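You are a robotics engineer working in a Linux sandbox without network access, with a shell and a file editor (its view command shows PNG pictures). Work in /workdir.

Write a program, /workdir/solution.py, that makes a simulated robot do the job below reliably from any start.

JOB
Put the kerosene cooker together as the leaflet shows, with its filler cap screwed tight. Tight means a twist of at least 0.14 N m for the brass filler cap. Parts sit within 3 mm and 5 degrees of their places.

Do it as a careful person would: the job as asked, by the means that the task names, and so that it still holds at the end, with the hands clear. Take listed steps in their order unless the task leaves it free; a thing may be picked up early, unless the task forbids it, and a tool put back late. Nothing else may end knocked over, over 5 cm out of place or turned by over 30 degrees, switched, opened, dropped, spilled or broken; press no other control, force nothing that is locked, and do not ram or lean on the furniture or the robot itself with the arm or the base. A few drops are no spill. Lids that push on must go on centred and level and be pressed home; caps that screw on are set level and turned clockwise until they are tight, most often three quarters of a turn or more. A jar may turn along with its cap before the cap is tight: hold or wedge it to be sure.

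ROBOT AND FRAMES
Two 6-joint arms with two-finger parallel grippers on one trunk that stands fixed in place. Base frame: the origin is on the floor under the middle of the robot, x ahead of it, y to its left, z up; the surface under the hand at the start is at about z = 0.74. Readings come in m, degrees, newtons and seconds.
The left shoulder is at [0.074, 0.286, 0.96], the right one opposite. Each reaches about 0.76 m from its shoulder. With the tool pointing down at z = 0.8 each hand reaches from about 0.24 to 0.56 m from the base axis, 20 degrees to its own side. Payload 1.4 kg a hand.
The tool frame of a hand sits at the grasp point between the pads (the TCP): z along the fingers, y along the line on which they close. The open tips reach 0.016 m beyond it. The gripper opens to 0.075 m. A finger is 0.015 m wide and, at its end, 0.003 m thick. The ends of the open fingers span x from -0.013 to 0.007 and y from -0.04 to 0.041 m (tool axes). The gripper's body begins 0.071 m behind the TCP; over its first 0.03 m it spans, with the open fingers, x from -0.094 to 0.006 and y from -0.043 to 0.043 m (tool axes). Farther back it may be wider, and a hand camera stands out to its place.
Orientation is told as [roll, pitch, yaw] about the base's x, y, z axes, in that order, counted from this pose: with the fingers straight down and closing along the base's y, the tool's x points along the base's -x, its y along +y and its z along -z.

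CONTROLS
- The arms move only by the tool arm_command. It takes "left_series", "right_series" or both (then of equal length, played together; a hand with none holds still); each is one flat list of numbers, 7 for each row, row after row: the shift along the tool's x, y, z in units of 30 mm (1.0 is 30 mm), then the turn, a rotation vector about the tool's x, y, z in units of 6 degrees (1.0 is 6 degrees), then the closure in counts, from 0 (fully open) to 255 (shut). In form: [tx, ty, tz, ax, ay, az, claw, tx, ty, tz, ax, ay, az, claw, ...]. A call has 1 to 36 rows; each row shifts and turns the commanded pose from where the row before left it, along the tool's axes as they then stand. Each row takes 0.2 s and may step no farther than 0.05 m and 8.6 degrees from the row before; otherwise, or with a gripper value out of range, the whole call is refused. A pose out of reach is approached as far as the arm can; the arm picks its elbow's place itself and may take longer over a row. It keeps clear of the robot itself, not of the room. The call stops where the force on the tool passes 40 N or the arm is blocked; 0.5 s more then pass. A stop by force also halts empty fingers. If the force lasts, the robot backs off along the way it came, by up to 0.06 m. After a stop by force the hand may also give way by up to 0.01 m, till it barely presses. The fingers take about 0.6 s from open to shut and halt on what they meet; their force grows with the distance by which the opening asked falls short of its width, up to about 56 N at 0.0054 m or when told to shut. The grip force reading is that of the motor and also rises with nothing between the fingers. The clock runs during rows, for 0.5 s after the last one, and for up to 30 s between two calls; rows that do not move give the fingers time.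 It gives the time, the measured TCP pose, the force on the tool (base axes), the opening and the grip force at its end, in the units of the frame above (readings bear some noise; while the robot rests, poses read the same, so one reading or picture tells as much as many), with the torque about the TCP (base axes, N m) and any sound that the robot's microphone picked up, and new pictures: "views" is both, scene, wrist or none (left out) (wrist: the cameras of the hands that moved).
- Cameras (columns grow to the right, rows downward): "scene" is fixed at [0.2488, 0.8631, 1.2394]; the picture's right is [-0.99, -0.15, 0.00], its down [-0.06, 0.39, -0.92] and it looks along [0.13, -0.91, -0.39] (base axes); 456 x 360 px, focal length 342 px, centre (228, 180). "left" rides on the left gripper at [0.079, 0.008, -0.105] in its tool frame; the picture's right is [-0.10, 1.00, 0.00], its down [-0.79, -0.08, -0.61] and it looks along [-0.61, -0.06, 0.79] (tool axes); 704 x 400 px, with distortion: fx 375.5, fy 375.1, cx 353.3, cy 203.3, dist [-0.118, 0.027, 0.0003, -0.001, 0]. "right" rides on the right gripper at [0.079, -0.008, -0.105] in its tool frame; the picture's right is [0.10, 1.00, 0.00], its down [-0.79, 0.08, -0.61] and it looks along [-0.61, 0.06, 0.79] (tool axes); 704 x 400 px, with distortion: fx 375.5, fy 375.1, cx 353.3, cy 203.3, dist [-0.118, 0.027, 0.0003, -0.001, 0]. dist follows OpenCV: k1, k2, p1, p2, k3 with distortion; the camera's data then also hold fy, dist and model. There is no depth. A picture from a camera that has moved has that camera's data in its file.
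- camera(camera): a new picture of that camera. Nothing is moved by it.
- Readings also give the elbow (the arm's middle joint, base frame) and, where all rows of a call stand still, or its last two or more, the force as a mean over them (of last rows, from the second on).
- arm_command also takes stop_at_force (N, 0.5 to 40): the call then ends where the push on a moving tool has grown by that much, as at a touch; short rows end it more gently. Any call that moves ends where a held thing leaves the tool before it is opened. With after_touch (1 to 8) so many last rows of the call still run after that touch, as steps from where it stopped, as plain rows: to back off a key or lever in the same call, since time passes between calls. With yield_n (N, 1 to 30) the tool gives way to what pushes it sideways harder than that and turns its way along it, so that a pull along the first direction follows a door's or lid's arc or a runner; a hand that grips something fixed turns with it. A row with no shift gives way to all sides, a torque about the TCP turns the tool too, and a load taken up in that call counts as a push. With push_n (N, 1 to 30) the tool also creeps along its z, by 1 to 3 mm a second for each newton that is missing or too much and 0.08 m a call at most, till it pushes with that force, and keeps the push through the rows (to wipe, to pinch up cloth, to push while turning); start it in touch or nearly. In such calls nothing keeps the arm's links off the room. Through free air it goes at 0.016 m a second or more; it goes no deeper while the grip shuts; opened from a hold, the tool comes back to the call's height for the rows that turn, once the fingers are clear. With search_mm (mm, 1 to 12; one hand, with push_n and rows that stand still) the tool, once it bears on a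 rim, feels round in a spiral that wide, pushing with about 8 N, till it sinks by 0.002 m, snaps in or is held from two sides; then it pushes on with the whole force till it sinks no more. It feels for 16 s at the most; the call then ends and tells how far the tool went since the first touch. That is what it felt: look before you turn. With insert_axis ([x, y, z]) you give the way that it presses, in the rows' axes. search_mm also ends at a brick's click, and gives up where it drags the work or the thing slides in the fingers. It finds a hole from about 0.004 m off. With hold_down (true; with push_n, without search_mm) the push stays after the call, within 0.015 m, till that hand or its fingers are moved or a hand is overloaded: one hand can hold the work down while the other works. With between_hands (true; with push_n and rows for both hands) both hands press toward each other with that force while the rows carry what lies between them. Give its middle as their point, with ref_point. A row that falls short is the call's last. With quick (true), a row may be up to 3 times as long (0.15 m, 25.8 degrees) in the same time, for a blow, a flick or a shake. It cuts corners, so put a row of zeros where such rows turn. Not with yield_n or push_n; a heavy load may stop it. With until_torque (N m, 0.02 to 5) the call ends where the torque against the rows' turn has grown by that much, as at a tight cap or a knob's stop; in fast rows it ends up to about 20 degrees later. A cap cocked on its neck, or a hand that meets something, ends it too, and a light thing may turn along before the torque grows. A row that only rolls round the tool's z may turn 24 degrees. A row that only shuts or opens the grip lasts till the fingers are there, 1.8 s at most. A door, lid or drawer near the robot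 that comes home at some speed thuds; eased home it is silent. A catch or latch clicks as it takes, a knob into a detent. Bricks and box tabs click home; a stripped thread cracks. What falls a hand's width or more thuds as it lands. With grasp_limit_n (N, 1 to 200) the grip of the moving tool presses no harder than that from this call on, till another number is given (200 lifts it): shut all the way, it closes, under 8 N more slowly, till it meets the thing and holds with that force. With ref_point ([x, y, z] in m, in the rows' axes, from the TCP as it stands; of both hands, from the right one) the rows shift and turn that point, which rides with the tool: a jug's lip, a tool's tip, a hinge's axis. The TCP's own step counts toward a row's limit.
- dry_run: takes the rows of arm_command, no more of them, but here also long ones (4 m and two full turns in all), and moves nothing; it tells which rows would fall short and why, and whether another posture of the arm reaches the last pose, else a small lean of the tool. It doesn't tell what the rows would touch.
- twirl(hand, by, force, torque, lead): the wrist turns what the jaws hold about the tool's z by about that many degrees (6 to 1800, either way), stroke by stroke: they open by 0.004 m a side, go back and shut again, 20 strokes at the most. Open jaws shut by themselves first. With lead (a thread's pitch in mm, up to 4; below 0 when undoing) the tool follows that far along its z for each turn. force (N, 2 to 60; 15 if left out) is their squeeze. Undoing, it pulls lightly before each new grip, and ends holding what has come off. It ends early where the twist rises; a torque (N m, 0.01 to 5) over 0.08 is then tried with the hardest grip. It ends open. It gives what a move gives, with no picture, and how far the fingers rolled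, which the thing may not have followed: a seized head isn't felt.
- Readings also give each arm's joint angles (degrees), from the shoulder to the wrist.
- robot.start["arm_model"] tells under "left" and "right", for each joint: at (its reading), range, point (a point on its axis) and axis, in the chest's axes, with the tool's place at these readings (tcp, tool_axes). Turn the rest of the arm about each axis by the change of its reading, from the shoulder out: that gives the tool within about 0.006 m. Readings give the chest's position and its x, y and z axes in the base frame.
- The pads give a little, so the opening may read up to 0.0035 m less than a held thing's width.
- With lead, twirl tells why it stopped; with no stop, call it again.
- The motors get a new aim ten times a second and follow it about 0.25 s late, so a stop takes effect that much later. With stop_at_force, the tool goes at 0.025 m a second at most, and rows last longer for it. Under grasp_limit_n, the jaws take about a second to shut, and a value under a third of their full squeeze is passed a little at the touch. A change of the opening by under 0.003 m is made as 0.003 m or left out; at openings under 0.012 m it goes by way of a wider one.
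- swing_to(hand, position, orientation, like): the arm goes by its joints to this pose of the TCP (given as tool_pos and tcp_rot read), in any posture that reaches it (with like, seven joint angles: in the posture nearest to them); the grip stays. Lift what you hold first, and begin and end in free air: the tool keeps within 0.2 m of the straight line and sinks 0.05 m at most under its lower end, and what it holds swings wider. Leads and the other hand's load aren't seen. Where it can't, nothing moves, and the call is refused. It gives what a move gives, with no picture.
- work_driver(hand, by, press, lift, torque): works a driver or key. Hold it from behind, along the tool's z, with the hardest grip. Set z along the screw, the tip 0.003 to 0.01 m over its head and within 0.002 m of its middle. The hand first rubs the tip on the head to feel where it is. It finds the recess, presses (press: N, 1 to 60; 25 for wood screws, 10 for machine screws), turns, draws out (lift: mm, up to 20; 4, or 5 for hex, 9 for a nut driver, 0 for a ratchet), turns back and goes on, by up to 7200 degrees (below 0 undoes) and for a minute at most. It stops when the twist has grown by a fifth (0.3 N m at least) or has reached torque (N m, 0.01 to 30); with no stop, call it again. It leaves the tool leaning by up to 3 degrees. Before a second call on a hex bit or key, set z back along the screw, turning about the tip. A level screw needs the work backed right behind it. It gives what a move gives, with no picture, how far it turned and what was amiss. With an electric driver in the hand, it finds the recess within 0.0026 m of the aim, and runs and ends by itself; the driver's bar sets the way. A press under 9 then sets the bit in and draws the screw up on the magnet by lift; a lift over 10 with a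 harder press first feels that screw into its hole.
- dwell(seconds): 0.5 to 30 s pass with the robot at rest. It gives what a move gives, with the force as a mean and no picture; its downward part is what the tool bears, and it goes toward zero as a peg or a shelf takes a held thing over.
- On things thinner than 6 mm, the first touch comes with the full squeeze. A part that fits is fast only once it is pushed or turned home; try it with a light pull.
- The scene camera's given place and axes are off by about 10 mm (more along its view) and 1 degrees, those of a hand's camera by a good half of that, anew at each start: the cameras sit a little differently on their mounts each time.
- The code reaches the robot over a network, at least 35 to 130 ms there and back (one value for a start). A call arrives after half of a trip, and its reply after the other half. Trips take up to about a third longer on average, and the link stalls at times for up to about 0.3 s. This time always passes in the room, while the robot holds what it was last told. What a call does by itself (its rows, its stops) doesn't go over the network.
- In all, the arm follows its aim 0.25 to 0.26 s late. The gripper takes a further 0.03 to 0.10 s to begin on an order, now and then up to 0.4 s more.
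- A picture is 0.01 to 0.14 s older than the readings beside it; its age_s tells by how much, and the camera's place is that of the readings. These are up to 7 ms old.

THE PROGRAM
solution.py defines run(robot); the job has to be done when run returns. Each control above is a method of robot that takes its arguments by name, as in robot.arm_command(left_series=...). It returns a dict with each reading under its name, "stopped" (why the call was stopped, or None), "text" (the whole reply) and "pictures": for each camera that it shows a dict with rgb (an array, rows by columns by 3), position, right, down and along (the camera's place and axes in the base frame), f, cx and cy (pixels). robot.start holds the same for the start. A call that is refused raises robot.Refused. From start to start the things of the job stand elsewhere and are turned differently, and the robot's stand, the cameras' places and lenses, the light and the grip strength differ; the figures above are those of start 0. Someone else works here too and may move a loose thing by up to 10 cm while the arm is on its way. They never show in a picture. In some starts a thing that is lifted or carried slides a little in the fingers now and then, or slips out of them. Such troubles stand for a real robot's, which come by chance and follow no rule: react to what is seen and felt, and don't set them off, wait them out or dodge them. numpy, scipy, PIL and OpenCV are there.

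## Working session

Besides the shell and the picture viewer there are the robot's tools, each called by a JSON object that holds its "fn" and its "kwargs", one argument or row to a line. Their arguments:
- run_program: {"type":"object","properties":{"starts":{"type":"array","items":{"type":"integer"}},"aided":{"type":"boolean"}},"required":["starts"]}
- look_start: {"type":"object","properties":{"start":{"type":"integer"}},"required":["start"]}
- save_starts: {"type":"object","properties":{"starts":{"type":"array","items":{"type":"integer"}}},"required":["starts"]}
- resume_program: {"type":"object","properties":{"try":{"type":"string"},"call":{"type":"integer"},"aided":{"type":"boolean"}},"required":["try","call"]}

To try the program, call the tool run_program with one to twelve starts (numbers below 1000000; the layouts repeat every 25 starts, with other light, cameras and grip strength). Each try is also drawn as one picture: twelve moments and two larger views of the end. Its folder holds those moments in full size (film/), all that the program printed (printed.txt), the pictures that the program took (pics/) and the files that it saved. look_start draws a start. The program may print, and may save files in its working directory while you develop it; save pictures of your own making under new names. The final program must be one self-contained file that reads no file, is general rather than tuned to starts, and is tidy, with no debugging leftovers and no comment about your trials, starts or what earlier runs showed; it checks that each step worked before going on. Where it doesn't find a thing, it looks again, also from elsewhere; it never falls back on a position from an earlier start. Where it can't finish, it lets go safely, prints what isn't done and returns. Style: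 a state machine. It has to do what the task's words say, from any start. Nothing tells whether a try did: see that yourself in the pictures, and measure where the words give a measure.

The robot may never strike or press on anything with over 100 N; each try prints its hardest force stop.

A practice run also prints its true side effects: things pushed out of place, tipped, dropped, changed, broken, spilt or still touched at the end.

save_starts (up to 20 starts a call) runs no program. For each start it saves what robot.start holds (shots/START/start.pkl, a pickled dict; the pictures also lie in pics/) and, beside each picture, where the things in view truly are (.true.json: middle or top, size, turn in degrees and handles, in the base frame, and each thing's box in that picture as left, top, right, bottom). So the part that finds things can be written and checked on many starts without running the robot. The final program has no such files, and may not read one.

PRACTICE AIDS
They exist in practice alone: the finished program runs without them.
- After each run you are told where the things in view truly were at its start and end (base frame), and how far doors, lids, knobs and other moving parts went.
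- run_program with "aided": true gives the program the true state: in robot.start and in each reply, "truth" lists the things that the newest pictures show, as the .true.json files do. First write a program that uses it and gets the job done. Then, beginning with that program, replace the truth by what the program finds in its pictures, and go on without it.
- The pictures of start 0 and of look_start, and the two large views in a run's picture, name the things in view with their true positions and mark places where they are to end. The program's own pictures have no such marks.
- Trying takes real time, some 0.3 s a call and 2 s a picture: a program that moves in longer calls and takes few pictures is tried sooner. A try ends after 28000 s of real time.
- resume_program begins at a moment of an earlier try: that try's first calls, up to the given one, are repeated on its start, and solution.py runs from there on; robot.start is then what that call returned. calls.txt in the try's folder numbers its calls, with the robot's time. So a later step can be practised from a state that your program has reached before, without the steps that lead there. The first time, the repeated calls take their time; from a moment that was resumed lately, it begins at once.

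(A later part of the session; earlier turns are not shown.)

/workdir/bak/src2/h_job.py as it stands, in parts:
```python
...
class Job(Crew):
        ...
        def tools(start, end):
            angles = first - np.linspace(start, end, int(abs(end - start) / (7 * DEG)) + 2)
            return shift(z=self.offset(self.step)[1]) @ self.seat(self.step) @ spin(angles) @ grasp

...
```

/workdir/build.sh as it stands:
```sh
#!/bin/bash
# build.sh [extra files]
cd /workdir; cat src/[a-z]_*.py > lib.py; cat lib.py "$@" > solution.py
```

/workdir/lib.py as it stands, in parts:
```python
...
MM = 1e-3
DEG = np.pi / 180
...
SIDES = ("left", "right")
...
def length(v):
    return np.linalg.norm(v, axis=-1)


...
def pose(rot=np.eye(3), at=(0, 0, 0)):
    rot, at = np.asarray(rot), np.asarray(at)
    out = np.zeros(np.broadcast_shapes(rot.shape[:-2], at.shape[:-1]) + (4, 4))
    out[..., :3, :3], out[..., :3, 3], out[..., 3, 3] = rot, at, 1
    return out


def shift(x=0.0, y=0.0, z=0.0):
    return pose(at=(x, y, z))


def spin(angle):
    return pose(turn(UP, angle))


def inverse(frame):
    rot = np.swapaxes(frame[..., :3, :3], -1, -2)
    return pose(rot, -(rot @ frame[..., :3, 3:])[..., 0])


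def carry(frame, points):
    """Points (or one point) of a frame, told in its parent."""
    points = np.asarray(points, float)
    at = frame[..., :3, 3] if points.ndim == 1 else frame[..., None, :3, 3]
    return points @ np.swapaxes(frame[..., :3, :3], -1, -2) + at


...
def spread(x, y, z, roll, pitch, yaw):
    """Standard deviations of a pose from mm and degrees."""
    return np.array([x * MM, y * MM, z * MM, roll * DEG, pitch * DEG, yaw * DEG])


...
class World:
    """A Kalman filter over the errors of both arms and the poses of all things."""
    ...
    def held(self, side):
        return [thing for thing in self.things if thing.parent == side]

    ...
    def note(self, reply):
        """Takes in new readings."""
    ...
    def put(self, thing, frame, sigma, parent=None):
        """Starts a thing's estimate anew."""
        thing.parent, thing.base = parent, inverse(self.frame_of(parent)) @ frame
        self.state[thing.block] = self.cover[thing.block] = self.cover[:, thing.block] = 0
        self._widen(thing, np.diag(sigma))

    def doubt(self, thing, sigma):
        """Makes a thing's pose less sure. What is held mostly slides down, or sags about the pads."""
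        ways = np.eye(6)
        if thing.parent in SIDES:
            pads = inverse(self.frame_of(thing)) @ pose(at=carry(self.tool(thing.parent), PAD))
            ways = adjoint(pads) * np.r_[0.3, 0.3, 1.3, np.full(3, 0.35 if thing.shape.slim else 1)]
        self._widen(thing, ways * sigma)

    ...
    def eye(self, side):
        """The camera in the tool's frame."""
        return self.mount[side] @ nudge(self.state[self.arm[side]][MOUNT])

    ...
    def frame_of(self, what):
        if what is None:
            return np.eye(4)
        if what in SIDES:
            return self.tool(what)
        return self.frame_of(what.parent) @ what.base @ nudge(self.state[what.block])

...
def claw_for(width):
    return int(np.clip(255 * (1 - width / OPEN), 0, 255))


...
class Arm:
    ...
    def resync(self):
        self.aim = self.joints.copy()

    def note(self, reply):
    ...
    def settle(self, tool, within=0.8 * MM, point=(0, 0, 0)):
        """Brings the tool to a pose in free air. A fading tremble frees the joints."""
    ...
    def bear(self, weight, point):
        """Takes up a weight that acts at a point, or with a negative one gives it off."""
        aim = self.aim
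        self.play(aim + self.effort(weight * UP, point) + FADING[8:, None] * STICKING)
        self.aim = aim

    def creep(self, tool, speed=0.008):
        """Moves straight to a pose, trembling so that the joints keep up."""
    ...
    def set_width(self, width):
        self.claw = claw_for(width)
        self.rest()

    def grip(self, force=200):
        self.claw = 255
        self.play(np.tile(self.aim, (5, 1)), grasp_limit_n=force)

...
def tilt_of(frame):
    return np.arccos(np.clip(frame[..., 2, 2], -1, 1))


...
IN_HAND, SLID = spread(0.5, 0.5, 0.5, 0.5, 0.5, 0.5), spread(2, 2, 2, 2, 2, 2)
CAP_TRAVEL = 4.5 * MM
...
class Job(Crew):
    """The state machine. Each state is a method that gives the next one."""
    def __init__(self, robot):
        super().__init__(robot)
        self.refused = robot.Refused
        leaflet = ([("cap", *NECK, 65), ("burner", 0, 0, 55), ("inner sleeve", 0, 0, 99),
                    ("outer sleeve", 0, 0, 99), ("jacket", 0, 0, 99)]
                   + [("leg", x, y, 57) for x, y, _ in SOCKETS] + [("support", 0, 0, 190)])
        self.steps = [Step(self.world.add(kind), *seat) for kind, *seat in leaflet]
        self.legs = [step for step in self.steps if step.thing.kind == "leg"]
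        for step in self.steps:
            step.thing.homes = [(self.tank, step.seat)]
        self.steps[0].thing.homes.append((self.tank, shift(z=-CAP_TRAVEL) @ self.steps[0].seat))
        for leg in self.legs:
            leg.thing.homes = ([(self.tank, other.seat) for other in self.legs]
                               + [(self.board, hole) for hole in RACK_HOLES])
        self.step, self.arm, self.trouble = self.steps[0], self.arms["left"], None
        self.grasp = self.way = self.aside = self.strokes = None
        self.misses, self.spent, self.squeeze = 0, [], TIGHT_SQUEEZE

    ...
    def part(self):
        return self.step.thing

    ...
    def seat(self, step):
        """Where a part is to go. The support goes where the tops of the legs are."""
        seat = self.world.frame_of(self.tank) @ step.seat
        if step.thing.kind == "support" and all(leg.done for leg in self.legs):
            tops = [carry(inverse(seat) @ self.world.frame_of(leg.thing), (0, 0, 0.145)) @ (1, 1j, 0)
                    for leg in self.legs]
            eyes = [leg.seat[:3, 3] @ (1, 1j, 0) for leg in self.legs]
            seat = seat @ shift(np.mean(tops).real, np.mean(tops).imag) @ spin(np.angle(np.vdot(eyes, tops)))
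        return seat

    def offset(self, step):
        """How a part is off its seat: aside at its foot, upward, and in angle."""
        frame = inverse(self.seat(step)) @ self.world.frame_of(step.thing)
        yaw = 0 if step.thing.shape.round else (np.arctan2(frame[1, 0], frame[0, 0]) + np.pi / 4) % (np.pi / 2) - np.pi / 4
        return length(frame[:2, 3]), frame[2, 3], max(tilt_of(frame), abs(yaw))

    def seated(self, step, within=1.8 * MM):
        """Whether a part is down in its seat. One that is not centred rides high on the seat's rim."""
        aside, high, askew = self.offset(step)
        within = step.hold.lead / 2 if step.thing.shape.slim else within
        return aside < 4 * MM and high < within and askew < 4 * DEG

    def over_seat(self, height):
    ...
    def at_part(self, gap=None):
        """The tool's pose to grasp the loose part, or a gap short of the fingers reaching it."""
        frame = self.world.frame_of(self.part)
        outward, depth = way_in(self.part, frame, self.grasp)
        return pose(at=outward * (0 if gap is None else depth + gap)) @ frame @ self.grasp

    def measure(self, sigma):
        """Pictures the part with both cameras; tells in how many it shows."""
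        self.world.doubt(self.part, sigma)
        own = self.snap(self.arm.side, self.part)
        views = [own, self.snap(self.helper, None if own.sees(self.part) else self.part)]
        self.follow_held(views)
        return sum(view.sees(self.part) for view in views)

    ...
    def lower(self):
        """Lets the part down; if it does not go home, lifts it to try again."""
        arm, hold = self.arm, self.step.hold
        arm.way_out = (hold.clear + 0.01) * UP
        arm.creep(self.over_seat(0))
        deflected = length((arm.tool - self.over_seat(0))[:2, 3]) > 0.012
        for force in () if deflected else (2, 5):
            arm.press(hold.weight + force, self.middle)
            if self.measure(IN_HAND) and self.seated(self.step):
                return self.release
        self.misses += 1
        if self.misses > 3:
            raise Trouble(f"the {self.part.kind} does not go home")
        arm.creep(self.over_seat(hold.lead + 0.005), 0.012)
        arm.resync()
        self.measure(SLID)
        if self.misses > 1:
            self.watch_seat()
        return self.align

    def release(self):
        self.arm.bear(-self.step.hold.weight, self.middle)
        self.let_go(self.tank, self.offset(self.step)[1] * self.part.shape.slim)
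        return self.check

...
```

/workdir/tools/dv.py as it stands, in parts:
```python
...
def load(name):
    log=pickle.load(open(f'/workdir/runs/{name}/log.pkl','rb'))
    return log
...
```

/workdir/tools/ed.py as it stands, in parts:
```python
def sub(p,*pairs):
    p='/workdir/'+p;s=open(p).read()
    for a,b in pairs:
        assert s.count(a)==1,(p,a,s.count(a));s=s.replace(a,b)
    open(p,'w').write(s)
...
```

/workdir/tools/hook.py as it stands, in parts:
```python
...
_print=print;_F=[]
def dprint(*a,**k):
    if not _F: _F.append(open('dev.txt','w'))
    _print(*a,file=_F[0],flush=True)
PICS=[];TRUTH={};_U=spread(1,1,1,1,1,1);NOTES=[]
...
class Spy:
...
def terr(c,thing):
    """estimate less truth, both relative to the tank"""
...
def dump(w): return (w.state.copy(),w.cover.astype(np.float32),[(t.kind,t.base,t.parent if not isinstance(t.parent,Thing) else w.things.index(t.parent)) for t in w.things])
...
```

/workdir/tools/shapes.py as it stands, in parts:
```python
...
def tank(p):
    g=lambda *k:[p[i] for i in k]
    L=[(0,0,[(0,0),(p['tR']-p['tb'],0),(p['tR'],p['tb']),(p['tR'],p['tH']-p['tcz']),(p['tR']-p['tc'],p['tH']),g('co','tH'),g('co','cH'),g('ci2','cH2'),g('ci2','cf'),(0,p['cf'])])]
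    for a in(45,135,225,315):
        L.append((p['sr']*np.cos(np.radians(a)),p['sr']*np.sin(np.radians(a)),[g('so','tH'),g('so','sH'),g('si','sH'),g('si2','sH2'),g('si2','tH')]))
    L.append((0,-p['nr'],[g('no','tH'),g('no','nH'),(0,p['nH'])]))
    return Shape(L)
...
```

```bash
cd /workdir; export OMP_NUM_THREADS=1; cat > tools/mkres.py <<'E'
"""mkres.py run pic -> tools/res.py: restores the Job as it stood before that picture (development only)"""
import sys,pickle,base64,zlib,numpy as np
log=pickle.load(open(f'/workdir/runs/{sys.argv[1]}/log.pkl','rb'));p=log['pics'][int(sys.argv[2])]
st={k:v for k,v in log['start'].items() if k not in('pictures','truth','text')}
st['pictures']={s:{k:v for k,v in log['start']['pictures'][s].items() if k!='rgb'} for s in('left','right')}
blob=base64.b64encode(zlib.compress(pickle.dumps(dict(start=st,pre=p['pre'],joints=p['joints'],width=p['width'])))).decode()
open('/workdir/tools/res.py','w').write(f'''
import base64,zlib
RES=pickle.loads(zlib.decompress(base64.b64decode("{blob}")))
def restored(robot):
    now=robot.start;st=RES['start']
    for s in SIDES: st['pictures'][s]['rgb']=np.zeros((400,704,3),np.uint8)
    robot.start=st;ff=World.fit_fingers;World.fit_fingers=lambda *a:1
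    c=Job(robot);World.fit_fingers=ff;robot.start=now;w=c.world
    state,cover,things=RES['pre']
    for t,(kind,base,parent) in zip(w.things,things): t.base=base;t.parent=w.things[parent] if isinstance(parent,int) else parent
    w.state=state.copy();w.cover=cover.astype(float);w.cover=(w.cover+w.cover.T)/2+1e-11*np.eye(len(state));w.joints=dict(RES['joints']);w.width=dict(RES['width'])
    w.note(now)
    for a in c.arms.values(): a.resync();a.reply=now;a.claw=255 if w.held(a.side) or a.width<.002 else claw_for(a.width)
    legs=[s.thing for s in c.legs];seats=[s.seat for s in c.legs]
    for s in c.legs:
        if s.thing.parent is c.tank: s.seat=min(seats,key=lambda q:length((q-s.thing.base)[:2,3]))
    for s in c.steps: s.done=s.thing.parent is c.tank
    c.step=next((s for s in c.steps if not s.done),c.steps[-1])
    if c.part.parent in SIDES:
        c.arm=c.arms[c.part.parent];c.grasp=inverse(c.part.base)
        F=inverse(c.seat(c.step))@w.frame_of(c.part);c.way=spin(np.round(np.arctan2(F[1,0],F[0,0])/(np.pi/2))*np.pi/2)
    return c
def run(robot):
    global SPY
    SPY=Spy(robot);c=restored(SPY)
    try: experiment(c)
    except Exception: dprint(traceback.format_exc());_print(traceback.format_exc()[-600:])
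    finally: pickle.dump(dict(start=RES['start'],pics=PICS),open('log.pkl','wb'))
''')
E
python3 tools/mkres.py 025_start12 172
cat > tools/x6.py <<'E'
def experiment(c):
    w,arm=c.world,c.arm
    def off(tag):
        c.measure(IN_HAND)
        F=inverse(w.frame_of(c.tank))@w.frame_of(c.part)
        tops=np.array([carry(inverse(w.frame_of(c.tank))@w.frame_of(l.thing),(0,0,.145))[:2]-l.seat[:2,3] for l in c.legs])
        _print(tag,F[:3,3]*1e3,'tilt %.1f'%(tilt_of(F)/DEG),terr(c,c.part)[:26],'legs',[(t['tilt']) for t in SPY.truth if 'leg' in t['name']])
        return (w.frame_of(c.tank)[:3,3]-w.frame_of(c.part)[:3,3])*(1,1,0)
    e=off('held')
    for rnd in range(3):
        if rnd==1: e=np.array([2.5,-1,0])*MM
        for k in range(3):
            arm.creep(pose(at=e)@arm.tool);arm.resync()
            e=off(' shifted')
            if length(e)<.7*MM or rnd==1: break
        arm.bear(-c.step.hold.weight,c.middle)
        w.put(c.part,w.frame_of(c.part),SLID,c.tank);arm.set_width(c.step.hold.opening)
        off(' open')
        arm.robot.dwell(seconds=5)
        e=off(' later')
        if rnd==2: break
        arm.resync();arm.settle(c.at_part(),1.2*MM);F=w.frame_of(c.part);arm.grip();w.put(c.part,F,spread(1,1,1,.3,.3,.3),arm.side);w.doubt(c.part,SLID)
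        e=off('regrip')
E
./build.sh tools/hook.py tools/res.py tools/x6.py; python3 -c "import solution"
```

```text
(no output)
```

{"fn": "resume_program", "kwargs": {
  "try": "025_start12",
  "call": 601,
  "aided": true
}}

```text
start 12: the program ran to its end; ended at 1630 s after 52 calls; force stops 0; side effects: none; picture: runs/026_start12/film.png
truly, at the start (base frame, m): teal kerosene tank middle [0.444, -0.104, 0.787], turned -89.0 degrees; wick burner middle [0.264, 0.014, 0.791], turned 150.0 degrees; capped inner sleeve middle [0.299, 0.188, 0.791], turned 156.0 degrees; pierced outer sleeve middle [0.528, 0.252, 0.789], turned 127.0 degrees; red heat jacket middle [0.474, 0.096, 0.797], turned -1.0 degrees; cooker leg middle [0.302, -0.451, 0.827], turned -89.0 degrees; cooker leg middle [0.372, -0.45, 0.827], turned -89.0 degrees; cooker leg middle [0.442, -0.449, 0.827], turned -89.0 degrees; cooker leg middle [0.512, -0.449, 0.827], turned -89.0 degrees; black pan support middle [0.48, -0.335, 0.765], turned -5.0 degrees; brass filler cap middle [0.251, -0.158, 0.762], turned -40.0 degrees; cream work board middle [0.404, -0.105, 0.754], turned -89.0 degrees
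truly, at the end (base frame, m): teal kerosene tank middle [0.443, -0.104, 0.787], turned -90.0 degrees; wick burner middle [0.444, -0.104, 0.846], turned 102.0 degrees; capped inner sleeve middle [0.444, -0.105, 0.89], turned 122.0 degrees; pierced outer sleeve middle [0.445, -0.104, 0.888], turned 78.0 degrees; red heat jacket middle [0.444, -0.104, 0.896], turned -13.0 degrees; cooker leg middle [0.389, -0.159, 0.882], turned -11.0 degrees; cooker leg middle [0.498, -0.048, 0.882], turned -33.0 degrees; cooker leg middle [0.388, -0.049, 0.882], turned -11.0 degrees; cooker leg middle [0.499, -0.158, 0.882], turned -33.0 degrees; black pan support middle [0.444, -0.104, 0.954], turned 1.0 degrees; brass filler cap middle [0.367, -0.104, 0.822], turned -78.0 degrees; cream work board middle [0.404, -0.105, 0.754], turned -89.0 degrees; kerosene cooker leaflet middle [0.752, 0.175, 0.873], turned -96.0 degrees
held [ -1.7  -0.6 190.6] tilt 0.2 | true [ -2.   0. 204.] ti legs [0, 1, 1, 1]
 shifted [ -1.7  -0.  189.2] tilt 0.3 | true [ -2.   0. 202.] ti legs [0, 1, 1, 1]
 shifted [ -1.    0.8 188.7] tilt 0.2 | true [ -1.   1. 202.] ti legs [1, 1, 0, 1]
 shifted [  1.   -0.4 188.7] tilt 0.2 | true [  1.   0. 202.] ti legs [1, 1, 1, 0]
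 open [  0.8  -0.8 188.4] tilt 0.4 | true [  1.  -1. 202.] ti legs [1, 1, 1, 0]
 later [  0.8  -0.9 188.4] tilt 0.4 | true [  1.  -1. 202.] ti legs [1, 1, 1, 0]
regrip [  1.1  -0.7 188.6] tilt 0.3 | true [  1.   0. 202.] ti legs [1, 1, 1, 0]
 shifted [  0.4   1.1 188.5] tilt 0.4 | true [  0.   1. 202.] ti legs [1, 0, 0, 1]
 open [  0.4   1.  188.3] tilt 0.4 | true [  0.   1. 202.] ti legs [1, 0, 0, 1]
 later [  0.4   1.  188.4] tilt 0.3 | true [  0.   1. 202.] ti legs [1, 0, 0, 1]
regrip [  1.2   1.8 188.6] tilt 0.3 | true [  1.   2. 202.] ti legs [2, 1, 1, 1]
 shifted [  0.9   1.4 188.5] tilt 0.3 | true [  1.   2. 202.] ti legs [1, 0, 1, 1]
 shifted [ -0.    0.4 188.5] tilt 0.3 | true [  0.   1. 202.] ti legs [1, 1, 0, 1]
 open [ -0.3   0.1 188.5] tilt 0.3 | true [  0.   1. 202.] ti legs [1, 1, 0, 1]
 later [ -0.2   0.3 188.5] tilt 0.3 | true [  0.   1. 202.] ti legs [1, 1, 0, 1]
```

```bash
cd /workdir; cat src/a_geometry.py
```

```text
"""Assembles the kerosene cooker with two arms and their hand cameras.

Models of the parts are matched to the edges in each picture. One Kalman filter keeps the poses
of the parts together with the errors of the arms and of the camera mounts. Grasps, viewpoints
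and paths are chosen against that model, and a state machine runs and checks the steps.
Lengths are in metres and angles in radians, except in the tables of sizes (mm, degrees).
"""
import functools
import itertools

import cv2
import numpy as np
from scipy.optimize import linear_sum_assignment
from scipy.sparse.csgraph import dijkstra
from scipy.spatial.transform import Rotation

MM = 1e-3
DEG = np.pi / 180
UP = np.array([0.0, 0.0, 1.0])
SIDES = ("left", "right")


class Trouble(Exception):
    """A step did not work out; the message says how."""


# ---------------------------------------------------------------- geometry

def length(v):
    return np.linalg.norm(v, axis=-1)


def unit(v):
    return v / np.maximum(length(v), 1e-12)[..., None]


def skew(v):
    return np.array([[0, -v[2], v[1]], [v[2], 0, -v[0]], [-v[1], v[0], 0]])


def turn(axis, angle):
    """Rotation about a unit axis; an array of angles gives a stack."""
    k, angle = skew(axis), np.asarray(angle, float)[..., None, None]
    return np.eye(3) + np.sin(angle) * k + (1 - np.cos(angle)) * (k @ k)


def rotation(vector):
    return turn(unit(np.asarray(vector, float)), length(vector))


def pose(rot=np.eye(3), at=(0, 0, 0)):
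    rot, at = np.asarray(rot), np.asarray(at)
    out = np.zeros(np.broadcast_shapes(rot.shape[:-2], at.shape[:-1]) + (4, 4))
    out[..., :3, :3], out[..., :3, 3], out[..., 3, 3] = rot, at, 1
    return out


def shift(x=0.0, y=0.0, z=0.0):
    return pose(at=(x, y, z))


def spin(angle):
    return pose(turn(UP, angle))


def inverse(frame):
    rot = np.swapaxes(frame[..., :3, :3], -1, -2)
    return pose(rot, -(rot @ frame[..., :3, 3:])[..., 0])


def carry(frame, points):
    """Points (or one point) of a frame, told in its parent."""
    points = np.asarray(points, float)
    at = frame[..., :3, 3] if points.ndim == 1 else frame[..., None, :3, 3]
    return points @ np.swapaxes(frame[..., :3, :3], -1, -2) + at


def nudge(twist):
    """The pose for a shift and a rotation vector."""
    return pose(rotation(twist[3:]), twist[:3])


def twist_of(frame):
    return np.r_[frame[:3, 3], Rotation.from_matrix(frame[:3, :3]).as_rotvec()]


def adjoint(frame):
    """Takes a twist from a frame to its parent."""
    rot = frame[:3, :3]
    return np.block([[rot, skew(frame[:3, 3]) @ rot], [np.zeros((3, 3)), rot]])


def angle_between(a, b):
    return np.arctan2(length(np.cross(a, b)), np.sum(a * b, axis=-1))


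def swing(a, b):
    """The least rotation that takes direction a to direction b."""
    return turn(unit(np.cross(a, b)), angle_between(a, b))


def spread(x, y, z, roll, pitch, yaw):
    """Standard deviations of a pose from mm and degrees."""
    return np.array([x * MM, y * MM, z * MM, roll * DEG, pitch * DEG, yaw * DEG])


# ---------------------------------------------------------------- the robot's build

DOWN = np.diag([-1.0, 1.0, -1.0])
SHOULDER = {"left": np.array([0.06, 0.3, 0.96]), "right": np.array([0.06, -0.3, 0.96])}
JOINT_AXES = np.array([(0, 0, 1), (0, 1, 0), (0, 1, 0), (0, 1, 0), (-1, 0, 0), (0, 0, -1)], float)
JOINT_POINTS = np.array([(0, 0, 0), (20, 0, 0), (20, 0, 264), (265, 0, 324), (265, 0, 250),
                         (265, 0, 250)]) * MM
JOINT_ZERO = np.array([0, 0, 90, 90, 90, 0]) * DEG
JOINT_LOW = np.array([-110, -60, 28, -85, 6, -115]) * DEG
JOINT_HIGH = np.array([110, 115, 170, 85, 174, 115]) * DEG
WRIST_TO_TCP = np.array([44, 0, 166.3]) * MM
CAMERA_AT = np.array([79, 0, -105]) * MM
PAD = np.array([-2.5, 0, 8]) * MM
OPEN = 75 * MM


def chain(side, q):
    """Tool pose, joint places and joint axes for joint angles, or for a stack of them."""
    rot = np.broadcast_to(np.eye(3), q.shape[:-1] + (3, 3))
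    origin, places, axes = SHOULDER[side], [], []
    for j, (axis, point) in enumerate(zip(JOINT_AXES, JOINT_POINTS)):
        places.append(origin + rot @ point)
        axes.append(rot @ axis)
        rot = rot @ turn(axis, q[..., j] - JOINT_ZERO[j])
        origin = places[-1] - rot @ point
    rot = rot @ DOWN
    return pose(rot, places[-1] + rot @ WRIST_TO_TCP), np.stack(places, -2), np.stack(axes, -2)


def solve_joints(side, tool):
    """Joint angles for tool poses; NaN where the arm is too short."""
    wrist = carry(tool, -WRIST_TO_TCP) - SHOULDER[side]
    heading = np.arctan2(wrist[..., 1], wrist[..., 0])
    rot = turn(UP, -heading) @ tool[..., :3, :3]
    pitch = np.arctan2(rot[..., 0, 2], -rot[..., 2, 2])
    out = length(wrist[..., :2]) - 0.02 - 0.074 * np.sin(pitch)
    high = wrist[..., 2] + 0.074 * np.cos(pitch)
    upper, fore, span = 0.264, np.hypot(0.245, 0.06), np.hypot(out, high)
    span = np.where((span < upper + fore) & (span > 0.05), span, np.nan)
    lift = np.arctan2(out, high) - np.arccos((upper**2 + span**2 - fore**2) / (2 * upper * span))
    bend = np.arccos((span**2 - upper**2 - fore**2) / (2 * upper * fore)) + np.arctan2(0.06, 0.245)
    ahead = np.cos(pitch)[..., None] * rot[..., 0, :] + np.sin(pitch)[..., None] * rot[..., 2, :]
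    return np.stack([heading, lift, bend, np.pi - pitch - lift - bend,
                     np.arccos(np.clip(rot[..., 1, 2], -1, 1)),
                     np.arctan2(ahead[..., 1], -ahead[..., 0])], -1)


def jacobian(side, q):
    """Twists of the tool about the base's origin, one column for each joint."""
    _, places, axes = chain(side, q)
    return np.c_[np.cross(places, axes), axes].T


def levers(side, q):
    """Lever of the hand's weight about each joint."""
    tool, places, axes = chain(side, q)
    weight = carry(tool, (-0.04, 0, -0.13))[..., None, :]
    return np.sum(np.cross(weight - places, -UP) * axes, -1)


def leaning(heading, pitch, roll=0.0):
    """Tool orientation: fingers down, leant forward by pitch toward a heading."""
    return turn(UP, heading) @ turn((1, 0, 0), roll) @ turn((0, -1, 0), pitch) @ DOWN


def corners(x, y, z):
    return np.array(list(itertools.product(x, y, z)), float)


# A finger in the tool frame, with y counted outward from its pad.
FINGER_PIECES = [np.array(piece, float) * MM for piece in (
    [(6, -1, 16.5), (6, 2.7, 16.5), (2, -1, 17), (-8, -1, 13.5), (-8, 2.5, 13.5), (6, 7.6, -12),
     (6, 0.5, -12), (-30, 7.6, -12), (-30, 0.5, -12)],
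    [(6, 7.6, -12), (6, 0.5, -12), (-30, 7.6, -12), (-30, 0.5, -12), (7, 21, -45), (7, 24, -62),
     (6, 2, -62), (-49, 1, -30), (-49, 15, -30), (-60, 2, -62), (-60, 24, -62)],
    [(-49, 1, -30), (-49, 15, -30), (-85, 2, -49), (-85, 22, -49), (-94, 2, -66), (-94, 24, -66),
     (-60, 2, -62), (-60, 24, -62)])]
FINGER_EDGES = np.array([[(5.9, 2.6, 16.5), (6.1, 7.6, -12.1)],
                         [(6.1, 7.6, -12.1), (7.1, 20.4, -45.4)],
                         [(5.9, -0.7, 13.4), (6.2, 2.8, -47.7)],
                         [(-7.6, -0.2, 13.4), (-36.9, 1.0, -20.9)],
                         [(5.9, -0.7, 13.4), (-7.6, -0.2, 13.4)]]) * MM
PALM = corners((-94, 7), (-55, 55), (-95, -62)) * MM


def on_finger(points, sign, width):
    return (points + (0, width / 2, 0)) * (1, sign, 1)


def finger_balls():
    """Balls (x, y, z, radius) that fill one finger."""
    balls = []
    for z in (14, 10, 5, 0, -6, -13, -21, -30, -40, -52):
        half = np.interp(-z, (-16, 12, 45, 62), (1.4, 3.8, 10.5, 12))
        back = np.interp(-z, (-16, -13, 30, 49, 55), (-2, -8, -49, -85, -94))
        count = int((6 - back) / (half + 4)) + 2
        balls += [(x, half, z, half) for x in np.linspace(back + half, 6.5 - half, count)]
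    return np.array(balls) * MM


FINGER_BALLS = finger_balls()
HAND_BALLS = np.array(
    [(x, y, -80, 20) for x in (-78, -55, -32, -10) for y in (-36, -12, 12, 36)]
    + [(-44, 0, z, 36) for z in (-115, -145, -175)]
    + [(85, 0, -113, 33), (55, 0, -125, 12), (30, 0, -130, 12), (5, 0, -135, 12)]) * MM


def hand_balls(width):
    fingers = [np.c_[on_finger(FINGER_BALLS[:, :3], sign, width), FINGER_BALLS[:, 3]]
               for sign in (1, -1)]
    return np.vstack(fingers + [HAND_BALLS])


def link_balls(places):
    """Balls along the upper arm, the forearm and the wrist."""
    centres = [places[..., j, :] + t * (places[..., j + 1, :] - places[..., j, :])
               for j, count in ((1, 4), (2, 6), (3, 2)) for t in np.arange(1, count + 1) / count]
    centres = np.stack(centres, -2)
    return np.concatenate([centres, np.full(centres.shape[:-1] + (1,), 0.045)], -1)
```

```bash
cd /workdir; cat src/c_vision.py src/g_search.py
```

```text
# ---------------------------------------------------------------- pictures

DIRECTIONS = 12
# The scores at which a thing counts as seen, and as seen clearly.
SEEN, CLEAR = 0.3, 0.39


def camera_pose(picture):
    axes = np.array([picture["right"], picture["down"], picture["along"]], float).T
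    return pose(Rotation.from_matrix(axes).as_matrix(), picture["position"])


class Lens:
    def __init__(self, picture):
        self.focal = np.array([picture["f"], picture.get("fy", picture["f"])])
        self.centre = np.array([picture["cx"], picture["cy"]])
        self.distortion = np.array(picture.get("dist", np.zeros(5)), float)
        self.size = np.array(picture["rgb"].shape[1::-1])

    def project(self, points):
        depth = np.maximum(points[..., 2], MM)
        x, y = points[..., 0] / depth, points[..., 1] / depth
        k1, k2, p1, p2, k3 = self.distortion
        r = np.minimum(x * x + y * y, 4)
        gain = 1 + r * (k1 + r * (k2 + r * k3))
        bent = [x * gain + 2 * p1 * x * y + p2 * (r + 2 * x * x),
                y * gain + 2 * p2 * x * y + p1 * (r + 2 * y * y)]
        return np.stack(bent, -1) * self.focal + self.centre

    def rays(self, pixels):
        matrix = np.array([[self.focal[0], 0, self.centre[0]], [0, self.focal[1], self.centre[1]],
                           [0, 0, 1]])
        flat = cv2.undistortPointsIter(np.asarray(pixels, float).reshape(-1, 1, 2), matrix,
                                       self.distortion, None, None, (3, 20, 1e-8)).reshape(-1, 2)
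        return np.c_[flat, np.ones(len(flat))]

    def coarse_rays(self):
        """A ray for each square of four pixels."""
        return self.rays(grid((0.5, 0.5), self.size, 2))


class Sight:
    """What a camera can see past the robot's own hands and arms."""

    def __init__(self, lens):
        self.lens = lens
        self.depth = np.full(lens.size[::-1], 9, np.float32)

    def cover(self, pieces, rim):
        """Marks convex pieces, given by points in the camera's frame, with a rim in pixels."""
        for points in sorted(pieces, key=lambda piece: -piece[:, 2].min()):
            if points[:, 2].max() > 0.02:
                points = np.maximum(points, (-9, -9, 0.012))
                hull = cv2.convexHull(np.round(self.lens.project(points)).astype(np.int32))
                cv2.fillConvexPoly(self.depth, hull, points[:, 2].min())
                cv2.polylines(self.depth, [hull], True, points[:, 2].min(), 2 * rim + 1)

    def place(self, pixels, border=3):
        """Rows and columns of pixels, and whether they lie in the picture."""
        inside = ((pixels >= border) & (pixels < self.lens.size - border - 1)).all(-1)
        spot = np.where(inside[..., None], pixels + 0.5, 0).astype(int)
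        return spot[..., 1], spot[..., 0], inside

    def shows(self, points, border=3, depth=None):
        row, column, inside = self.place(self.lens.project(points), border)
        depth = self.depth if depth is None else depth
        return inside & (points[..., 2] > 0.03) & (points[..., 2] < depth[row, column])


class Outline:
    """Samples along a thing's visible edges, in the thing's own frame."""

    def __init__(self, points, tangents):
        self.points, self.tangents = points, tangents

    def __len__(self):
        return len(self.points)

    def pick(self, which):
        return Outline(self.points[which], self.tangents[which])

    def thinned(self, count):
        return self.pick(np.linspace(0, len(self) - 1, min(count, len(self))).astype(int))

    def drawn(self, lens, frame):
        pixels = lens.project(carry(frame, self.points))
        return pixels, unit(lens.project(carry(frame, self.points + 1e-4 * self.tangents)) - pixels)


class View(Sight):
    """One picture, and the search for a model's edges in it."""

    def __init__(self, picture, side, joints):
        super().__init__(Lens(picture))
        self.side, self.joints, self.camera, self.scores = side, joints, None, {}
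        self.colour = cv2.GaussianBlur(picture["rgb"].astype(np.float32), (0, 0), 0.6)
        self.maps = {}

    def sees(self, thing):
        return self.scores.get(thing, 0) >= SEEN

    def sample(self, image, pixels):
        pixels = pixels.astype(np.float32)
        return cv2.remap(image, pixels[..., 0], pixels[..., 1], cv2.INTER_LINEAR,
                         borderMode=cv2.BORDER_REPLICATE)

    def outline(self, shape, frame, others=(), spacing=4):
        """The edges of a shape at a pose in the camera's frame, less what is hidden."""
        eye = inverse(frame)[:3, 3]
        step = max(spacing * length(eye - shape.middle) / self.lens.focal[0], MM)
        edges = Outline(*shape.edges(eye, step))
        edges = edges.pick(self.shows(carry(frame, edges.points)))
        edges = edges.pick(~shape.hides(edges.points, eye))
        # One side of a slim rod alone is easily taken for another edge.
        sides = [(1.6, 1.6, 1), (-1.6, -1.6, 1)] if shape.slim else [1]
        for (other, place), side in itertools.product(others, sides):
            back = inverse(place)
            edges = edges.pick(~other.hides(carry(back @ frame, edges.points * side), back[:3, 3]))
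        return edges

    def match(self, edges, frame, reach):
        """For each sample the nearest clear edge across it: its plane, distance and weight."""
        pixels, along = edges.drawn(self.lens, frame)
        across = np.c_[-along[:, 1], along[:, 0]]
        steps = np.arange(-2 * reach - 2, 2 * reach + 3) / 2
        line = pixels[:, None] + steps[:, None] * across[:, None]
        colour = sum(self.sample(self.colour, line + k * along[:, None]) for k in (-1.5, 0, 1.5)) / 3
        slope = length(colour[:, 2:] - colour[:, :-2])
        before, here, after = slope[:, :-2], slope[:, 1:-1], slope[:, 2:]
        row, column, inside = self.place(line[:, 2:-2])
        free = inside & (self.depth[row, column] > carry(frame, edges.points)[:, 2:])
        contrast = here / (colour[:, 2:-2].mean(2) + 25) * ((here > before) & (here >= after) & free)
        steps = steps[2:-2]
        liked = np.minimum(contrast, 0.35) * np.exp(-0.5 * (steps / (0.6 * reach)) ** 2)
        best = np.arange(len(edges)), liked.argmax(1)
        bend = np.minimum(before[best] - 2 * here[best] + after[best], -1e-6)
        away = steps[best[1]] + np.clip(0.25 * (before[best] - after[best]) / bend, -0.25, 0.25)
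        found = pixels + away[:, None] * across
        planes = np.cross(self.lens.rays(found), self.lens.rays(found + along))
        planes *= self.lens.focal[0] / length(planes[:, :2])[:, None]
        return planes, away, np.clip((contrast[best] - 0.025) / 0.1, 0, 1)

    def unevenness(self, points):
        """How much the brightness varies over some points in the camera's frame; None if hidden."""
        points = points[self.shows(points)] if self.shows(points).mean() > 0.8 else []
        if len(points):
            dark, light = np.percentile(self.sample(self.colour, self.lens.project(points)[None]).mean(2), (8, 92))
            return (light - dark) / (light + 10)

    def edge_map(self, blur):
        """For each direction, how much an edge that runs that way stands out near each pixel."""
        if blur not in self.maps:
            scale = 32 * (cv2.GaussianBlur(self.colour.mean(2), (0, 0), 3) + 25)[..., None]
            dx, dy = (cv2.Scharr(self.colour, -1, *way) / scale for way in ((1, 0), (0, 1)))
            xx, xy, yy = (dx * dx).sum(2), (dx * dy).sum(2), (dy * dy).sum(2)
            slope = np.sqrt((xx + yy) / 2 + np.hypot((xx - yy) / 2, xy))
            bearing = np.arctan2(2 * xy, xx - yy) / 2
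            grid = np.dstack(np.meshgrid(*map(np.arange, self.lens.size)))
            step = np.dstack([np.cos(bearing), np.sin(bearing)])
            crest = (slope >= self.sample(slope, grid + step)) & (slope > self.sample(slope, grid - step))
            free = self.depth > 0.15
            crest = crest * free * np.clip((slope - 0.02) / 0.06, 0, 1)
            layers = []
            for k in range(DIRECTIONS):
                layer = crest * np.maximum(np.cos(2 * (bearing - k * np.pi / DIRECTIONS)), 0) ** 4
                layer = np.minimum(cv2.GaussianBlur(layer, (0, 0), blur) * blur * 2.5, 1)
                layers.append((layer - cv2.blur(layer, (31, 31))) * free)
            self.maps[blur] = np.round(100 * np.array(layers)).astype(np.int8)
        return self.maps[blur]

    def support(self, pixels, along, blur):
        """How well the picture's edges bear out samples at these pixels (about 0 to 1 each)."""
        layer = np.round(np.arctan2(along[..., 0], -along[..., 1]) / np.pi * DIRECTIONS).astype(int)
        row, column, inside = self.place(pixels)
        return self.edge_map(blur)[layer % DIRECTIONS, row, column] * inside / 100


def misfit(planes, points, frame):
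    """Distances in pixels of points from their matched edges, and their slopes for a nudge."""
    seen = carry(frame, points)
    error = np.sum(planes * seen, 1) / seen[:, 2]
    slope = (planes - error[:, None] * UP) / seen[:, 2:] @ frame[:3, :3]
    return error, np.c_[slope, np.cross(points, slope)]


# ---------------------------------------------------------------- finding things

# Hue and its tolerance (degrees), and the ranges of saturation and of brightness.
TEAL, BRASS = (186, 24, 0.3, 1, 0.08, 1), (42, 9, 0.45, 1, 0.1, 1)
DARK, GREY = (0, 180, 0, 0.35, 0, 0.4), (0, 180, 0, 0.35, 0, 1)
TINTS = {"drum": TEAL, "tank": TEAL, "neck": BRASS, "cap": BRASS, "inner sleeve": DARK,
         "support": DARK, "burner": GREY, "leg": GREY, "board": (0, 180, 0, 0.3, 0.3, 1),
         "jacket": (-2, 12, 0.5, 1, 0.08, 1), "outer sleeve": (32, 12, 0.3, 1, 0, 0.7)}
WORK_AREA = np.array([(0.17, -0.66), (0.72, 0.66)])
CELL = 2 * MM
ON_LEVEL, ASKEW = spread(3, 3, 0.3, 0.2, 0.2, 3), spread(3, 3, 3, 4, 4, 4)
IN_SEAT = spread(1.2, 1.2, 1.2, 1, 1, 1)
FOUND = {"support": 0.17, "leg": 0.12, "neck": 0.1, "board": 0.18, "drum": 0.4, "tank": 0.18}


def least_score(kind):
    return FOUND.get(kind, 0.22)


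def found(kind, score):
    return score > least_score(kind)


def tinted(view, kind):
    """How nearly each pixel, or one beside it, has the colour of a kind of thing."""
    hue, within, pale, rich, dark, bright = TINTS[kind]
    h, s, v = np.moveaxis(cv2.cvtColor(view.colour / 255, cv2.COLOR_RGB2HSV), -1, 0)
    beyond = np.max([abs((h - hue + 180) % 360 - 180) / within - 1, (pale - s) / 0.2, (s - rich) / 0.2,
                     (dark - v) / 0.1, (v - bright) / 0.2], 0)
    return cv2.dilate(cv2.blur(np.clip(1 - 2 * beyond, 0, 1), (3, 3)), np.ones((5, 5)))


def tilt_of(frame):
    return np.arccos(np.clip(frame[..., 2, 2], -1, 1))


def grid(low, high, step):
    return np.dstack(np.meshgrid(*(np.arange(a, b, step) for a, b in zip(low, high)))).reshape(-1, 2)


class Relief:
    """The height of the table and of the things on it."""

    def __init__(self, world, skip=()):
        self.spots = grid(*WORK_AREA, CELL)
        self.heights = np.full(len(self.spots), TABLE_TOP)
        self.size = np.round((self.spots[-1] - self.spots[0]) / CELL).astype(int) + 1
        for thing in world.known():
            if thing not in skip:
                self.add(thing.shape, world.frame_of(thing))

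    def add(self, shape, frame):
        near = length(self.spots - carry(frame, shape.middle)[:2]) < shape.reach
        above = carry(inverse(frame), np.c_[self.spots[near], np.full(near.sum(), 1.2)])
        drop = shape.first_hit(above, np.tile(-frame[2, :3], (len(above), 1)))
        self.heights[near] = np.maximum(self.heights[near], 1.2 - drop)

    def at(self, points):
        cell = np.clip(np.round((points[..., :2] - self.spots[0]) / CELL).astype(int), 0, self.size - 1)
        return self.heights[cell[..., 1] * self.size[0] + cell[..., 0]]

    def lower(self, shape, frames):
        """The poses, let down till the part touches."""
        balls = shape.balls[:: len(shape.balls) // 80 + 1]
        points = carry(frames, balls[:, :3])
        frames = frames.copy()
        frames[..., 2, 3] -= (points[..., 2] - balls[:, 3] - self.at(points)).min(-1)
        return frames


class Search:
    """Looks for things in several views at once, past those that are known."""

    def __init__(self, world, views, skip=()):
        self.world, self.views, self.chance = world, views, world.chance
        self.relief = Relief(world, skip)
        self.depths = [view.depth.copy() for view in views]
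        self.tints, self.tint_kind = [], None
        for thing in world.known():
            if thing.kind != "board" and thing not in skip:
                self.screen(thing.shape, world.frame_of(thing))

    def place(self, thing, frame, parent=None):
        """Enters a thing that was found into the estimate; with a parent, it sits in a seat on that."""
        ground = self.relief.at(carry(frame, thing.shape.balls[:, :3]))
        level = parent is None and np.sin(tilt_of(frame)) < 0.04 and np.ptp(ground) < MM
        if level:
            frame = pose(swing(frame[:3, 2], UP * np.sign(frame[2, 2])) @ frame[:3, :3], frame[:3, 3])
            frame = self.relief.lower(thing.shape, frame)
        self.world.put(thing, frame, ON_LEVEL if level else IN_SEAT if parent else ASKEW, parent)
        thing.missed = 0
        self.relief.add(thing.shape, frame)
        self.screen(thing.shape, frame)

    def screen(self, shape, frame):
        """Marks what a thing hides in each view."""
        for view, depth in zip(self.views, self.depths):
            back, rays = inverse(frame) @ view.camera, view.lens.coarse_rays
            ways = unit(rays) @ back[:3, :3].T
            near = length(np.cross(shape.middle - back[:3, 3], ways)) < shape.reach
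            far = np.full(len(rays), 9, np.float32)
            far[near] = shape.first_hit(np.tile(back[:3, 3], (near.sum(), 1)), ways[near]) / length(rays[near])
            far = cv2.erode(far.reshape(len(depth) // 2, -1), np.ones((3, 3)))
            np.minimum(depth, far.repeat(2, 0).repeat(2, 1), out=depth)

    def rate(self, kind, frames, blur):
        """How well the views bear out a thing at each pose; by colour alone without a blur."""
        total, count = self.evidence(kind, frames, blur)
        return total.sum(0) / (count.sum(0) + 0.35)

    def witnesses(self, kind, frame, least):
        """How many views, each by itself, give a pose some score."""
        total, count = self.evidence(kind, frame[None], 2)
        return np.sum(total > least * (count + 0.1))

    def evidence(self, kind, frames, blur):
        """For each view and pose, how much of the thing is borne out and how much should show."""
        shape = SHAPES[kind]
        if kind != self.tint_kind:
            self.tints, self.tint_kind = [tinted(view, kind) for view in self.views], kind
        totals, counts = np.zeros((2, len(self.views), len(frames)))
        for view, depth, tint, total, count in zip(self.views, self.depths, self.tints, totals, counts):
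            local = inverse(view.camera) @ frames
            middle = carry(local, shape.middle)
            near = np.nonzero((middle[:, 2] > 0.08 - shape.reach) & (
                abs(middle[:, :2]) < (1.15, 0.62) * middle[:, 2:] + 1.5 * shape.reach).all(1))[0]
            for part in np.array_split(near, len(near) // 2000 + 1) if len(near) else ():
                points, tangents = shape.sketches(inverse(local[part])[:, :3, 3])
                seen = carry(local[part], points)
                pixels = view.lens.project(seen)
                row, column, inside = view.place(pixels)
                shown = inside & (seen[..., 2] > 0.05) & (seen[..., 2] < depth[row, column])
                marks = tint[row, column]
                if blur:
                    along = view.lens.project(carry(local[part], points + 1e-4 * tangents)) - pixels
                    marks = marks * (view.support(pixels, along, blur) + 0.1) - 0.1
                weight = np.minimum(0.35 / length(middle[part]), 1) ** 2
                total[part] += weight * (marks * shown).mean(1)
                count[part] += weight * shown.mean(1)
        return totals, counts

    def strew(self, kind, spots, tilt=0.0):
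        """Poses at rest over spots, with a tilt and any heading."""
        shape = SHAPES[kind]
        rot = turn(UP, self.chance.uniform(-np.pi, np.pi, len(spots))) @ turn((1, 0, 0), tilt)
        return self.relief.lower(shape, pose(rot, np.c_[spots, np.zeros(len(spots))] - rot @ shape.middle))

    def intrusion(self, shape, frames):
        """How deep a part at each pose would be in the known things that do not give way."""
        marks = shape.marks(frames, 40)
        return -np.min([thing.shape.distance(carry(inverse(self.world.frame_of(thing)), marks)).min(-1)
                        for thing in self.world.known() if not thing.shape.slim], 0)

    def improve(self, kind, frames, resting=True, free=(1, 1, 0, 1, 1, 1), trials=900):
        """The best pose, and its score, from ever finer trials round the best of some poses."""
        shape = SHAPES[kind]
        stages = ((4, 30, 5 * MM), (4, 14, 4 * MM), (2, 7, 2 * MM), (2, 3, MM), (2, 1, 0))
        for blur, kept, step in stages if resting else ((4, 60, 8 * MM), (4, 40, 6 * MM)) + stages:
            scores = self.rate(kind, frames, blur)
            if resting:
                scores -= np.clip(carry(frames, shape.middle)[:, 2] - shape.reach - BOARD_TOP, 0, 0.1)
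                scores -= 0.02 * (abs(np.sin(2 * tilt_of(frames))) > 0.01)
            order, best = np.argsort(-scores)[:3000], []
            if free[2]:
                scores[order] -= 20 * np.maximum(self.intrusion(shape, frames[order]) - step - MM, 0)
                order = order[np.argsort(-scores[order])]
            marks = carry(frames, shape.middle + np.eye(3) * shape.reach)
            while len(order) and len(best) < kept:
                best.append(order[0])
                order = order[length(marks[order] - marks[order[0]]).max(1) > 2 * step]
            frames, count = np.repeat(frames[best], trials // len(best), 0), trials // len(best) * len(best)
            moves = self.chance.normal(size=(count, 6)) * self.chance.random((count, 1)) * 2 * step * free
            moves[:: trials // len(best)] = 0
            moves[:, 3:5] *= self.chance.random((count, 1)) < (0.5 if resting else 1)
            rot = Rotation.from_rotvec(moves[:, 3:] / shape.reach).as_matrix() @ frames[:, :3, :3]
            frames = pose(rot, carry(frames, shape.middle) + moves[:, :3] - rot @ shape.middle)
            frames = self.relief.lower(shape, frames) if resting else frames
        return scores[best[0]], frames[0]

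    def find(self, kind, tilts=(0,), around=None):
        """The best pose of a part at rest, anywhere or round a place, and its score."""
        spots = grid(*WORK_AREA, 7 * MM) if around is None else grid(around[:2] - 0.15, around[:2] + 0.15, 4 * MM)
        trials = [self.strew(kind, np.tile(spots, (4 if np.sin(tilt) > 0.1 else 1, 1)), tilt) for tilt in tilts]
        return max((self.improve(kind, frames) for frames in trials), key=lambda found: found[0])

    def find_caught(self, kind, around, count=30000):
        """The best pose, and its score, of a part that fell on other things and may hang among them."""
        shape, chance = SHAPES[kind], self.chance
        lean = chance.normal(size=(count, 3)) * (1, 1, 0) * chance.choice((0.3, 0.3, 1.2), (count, 1))
        rot = Rotation.from_rotvec(lean).as_matrix() @ turn(UP, chance.uniform(-np.pi, np.pi, count))
        frames = self.relief.lower(shape, pose(rot, chance.normal(around, 0.03, (count, 3)) - rot @ shape.middle))
        frames[:, 2, 3] -= chance.uniform(0, 0.05, count)
        score, frame = self.improve(kind, frames, resting=False, free=np.ones(6), trials=2400)
        return min(least_score(kind) / 0.2, 0.9) * score, frame

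    def find_held(self, thing):
        """The pose of a part that has swung and slid between the pads, or None if it has not."""
        pads, frame = self.world.tool(thing.parent) @ pose(at=PAD), self.world.frame_of(thing)
        best, ranges = np.zeros((1, 3)), np.array([30 * DEG, 4.5 * MM, 18 * MM])
        for blur, part, kept in ((4, 1, 8), (4, 0.2, 3), (2, 0.07, 1)):
            moves = np.repeat(best, 2400 // len(best), 0)
            moves += self.chance.normal(size=moves.shape) * self.chance.random((len(moves), 1)) * part * ranges
            swung = pads @ pose(turn((0, 1, 0), moves[:, 0]), np.outer(moves[:, 1], (1, 0, 0))) @ inverse(pads)
            frames = swung @ frame @ pose(at=np.outer(moves[:, 2], UP))
            scores = self.rate(thing.kind, frames, blur)
            best = moves[np.argsort(-scores)[:kept]]
        if scores.max() > max(self.rate(thing.kind, frame[None], 2)[0], 0.07) + 0.08:
            return frames[scores.argmax()]

    def unseen(self, around=None):
        """Points in the likeliest patch that the views have shown least."""
        spots = grid(*WORK_AREA, 0.02)
        spots = np.c_[spots, self.relief.at(spots) + 0.01]
        seen = sum((view.shows(local, 12, depth) * np.minimum(0.35 / length(local), 1) ** 2
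                    for view, depth in zip(self.views, self.depths)
                    for local in [carry(inverse(view.camera), spots)]), np.zeros(len(spots)))
        likely = 0.15 + (spots[:, 2] > BOARD_TOP)
        if around is not None:
            likely = likely + 30 * np.exp(-(length(spots[:, :2] - around[:2]) / 0.12) ** 2)
        likely = likely * np.exp(-4 * seen)
        patches = np.exp(-(length(spots[:, None] - spots) / 0.11) ** 2) * likely
        patch = patches[patches.sum(1).argmax()]
        return self.chance.choice(spots, 30, p=patch / patch.sum())

    def find_drum(self):
        """The tank by its colour, which asks little of the cameras' poses."""
        spots = grid(*WORK_AREA, 10 * MM)
        frames = pose(at=np.c_[spots, np.full(len(spots), BOARD_TOP)])
        scores = self.rate("drum", frames, None)
        return scores.max(), frames[scores.argmax()]

    def find_neck(self, drum):
        """The tank's pose, turned so that its neck is where it shows."""
        frames = drum @ spin(np.arange(360) * DEG)
        scores = self.rate("neck", frames @ shift(*np.multiply(NECK + (55,), MM)), 4)
        return scores.max(), frames[scores.argmax()]

    def find_board(self):
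        """The board lies along the table, with its rack at either end."""
        place = self.chance.uniform((0.3, -0.25, BOARD_TOP), (0.58, 0.25, BOARD_TOP), (12000, 3))
        yaw = self.chance.choice((-90, 90), len(place)) + self.chance.normal(0, 4, len(place))
        frames = pose(turn(UP, yaw * DEG), place)
        best = frames[np.argsort(-self.rate("board", frames, 4))[:6]]
        slides = pose(at=np.outer(np.arange(-0.3, 0.3, 0.005), (1, 0, 0)))
        frames = (best[:, None, None] @ slides[:, None] @ spin(np.array([0, np.pi]))).reshape(-1, 4, 4)
        return self.improve("board", frames, resting=False, free=(1, 1, 0, 0, 0, 1))
```

```bash
cd /workdir; export OMP_NUM_THREADS=1; grep -n "def centre" src/h_job.py; cat tools/ed.py; cat > /tmp/e1.py <<'E'
from tools.ed import *
sub('src/h_job.py',
('''        """Where a part is to go. The support goes where the tops of the legs are."""
        seat = self.world.frame_of(self.tank) @ step.seat
        if step.thing.kind == "support" and all(leg.done for leg in self.legs):
''','''        """Where a part is to go. The support first has to meet the tops of the legs."""
        seat = self.world.frame_of(self.tank) @ step.seat
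        if step is self.support and step.thing.parent is not self.tank and all(leg.done for leg in self.legs):
'''),
('''        self.legs = [step for step in self.steps if step.thing.kind == "leg"]
''','''        self.cap, *_, self.support = self.steps
        self.legs = [step for step in self.steps if step.thing.kind == "leg"]
'''),
('''        self.steps[0].thing.homes.append((self.tank, shift(z=-CAP_TRAVEL) @ self.steps[0].seat))
''','''        self.cap.thing.homes.append((self.tank, shift(z=-CAP_TRAVEL) @ self.cap.seat))
'''),
('''        self.step, self.arm, self.trouble = self.steps[0], self.arms["left"], None
''','''        self.step, self.arm, self.trouble = self.cap, self.arms["left"], None
'''),
('''        yaw = 0 if step.thing.shape.round else (np.arctan2(frame[1, 0], frame[0, 0]) + np.pi / 4) % (np.pi / 2) - np.pi / 4
        return''','''        yaw = 0 if step.thing.shape.round else np.angle((frame[0, 0] + 1j * frame[1, 0]) ** 4) / 4
        return'''),
('''        return aside < 4 * MM and high < within and askew < 4 * DEG
''','''        play = 2.6 * MM if step is self.support and step.thing.parent is self.tank else 4 * MM
        return aside < play and high < within and askew < 4 * DEG
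'''),
('''            if self.measure(IN_HAND) and self.seated(self.step):
                return self.release
''','''            if self.measure(IN_HAND) and self.seated(self.step):
                return self.centre if self.step is self.support else self.release
'''),
('''    def release(self):
''','''    def centre(self):
        """The legs sway a little: shifts the support that rests on them over the middle of the tank."""
        arm, world = self.arm, self.world
        for rounds in range(8):
            wanted = (world.frame_of(self.tank) - world.frame_of(self.part))[:3, 3] * (1, 1, 0)
            if length(wanted) < (1 + 0.1 * rounds) * MM:
                break
            arm.resync()
            arm.creep(pose(at=wanted) @ arm.tool)
            self.measure(IN_HAND)
        return self.release

    def release(self):
        """Gives the part's weight to its seat, and lets go."""
'''),
)
E
PYTHONPATH=. python3 /tmp/e1.py; ./build.sh; awk 'length>112{print FILENAME":"FNR": "length}' src/*.py; python3 -m pyflakes lib.py 2>&1 | head
```

```text
def sub(p,*pairs):
    p='/workdir/'+p;s=open(p).read()
    for a,b in pairs:
        assert s.count(a)==1,(p,a,s.count(a));s=s.replace(a,b)
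    open(p,'w').write(s)
def between(p,a,b,new):
    p='/workdir/'+p;s=open(p).read();assert s.count(a)==1,(p,a,s.count(a));i=s.index(a);j=s.index(b,i+len(a)) if b else len(s)
    open(p,'w').write(s[:i]+new+s[j:])
src/c_vision.py:148: 115
src/d_world.py:103: 113
src/g_search.py:182: 114
src/g_search.py:191: 114
src/h_job.py:167: 115
src/h_job.py:293: 113
src/h_job.py:413: 113
src/h_job.py:429: 115
src/h_job.py:573: 114
src/h_job.py:682: 117
python3.13: No module named pyflakes
```

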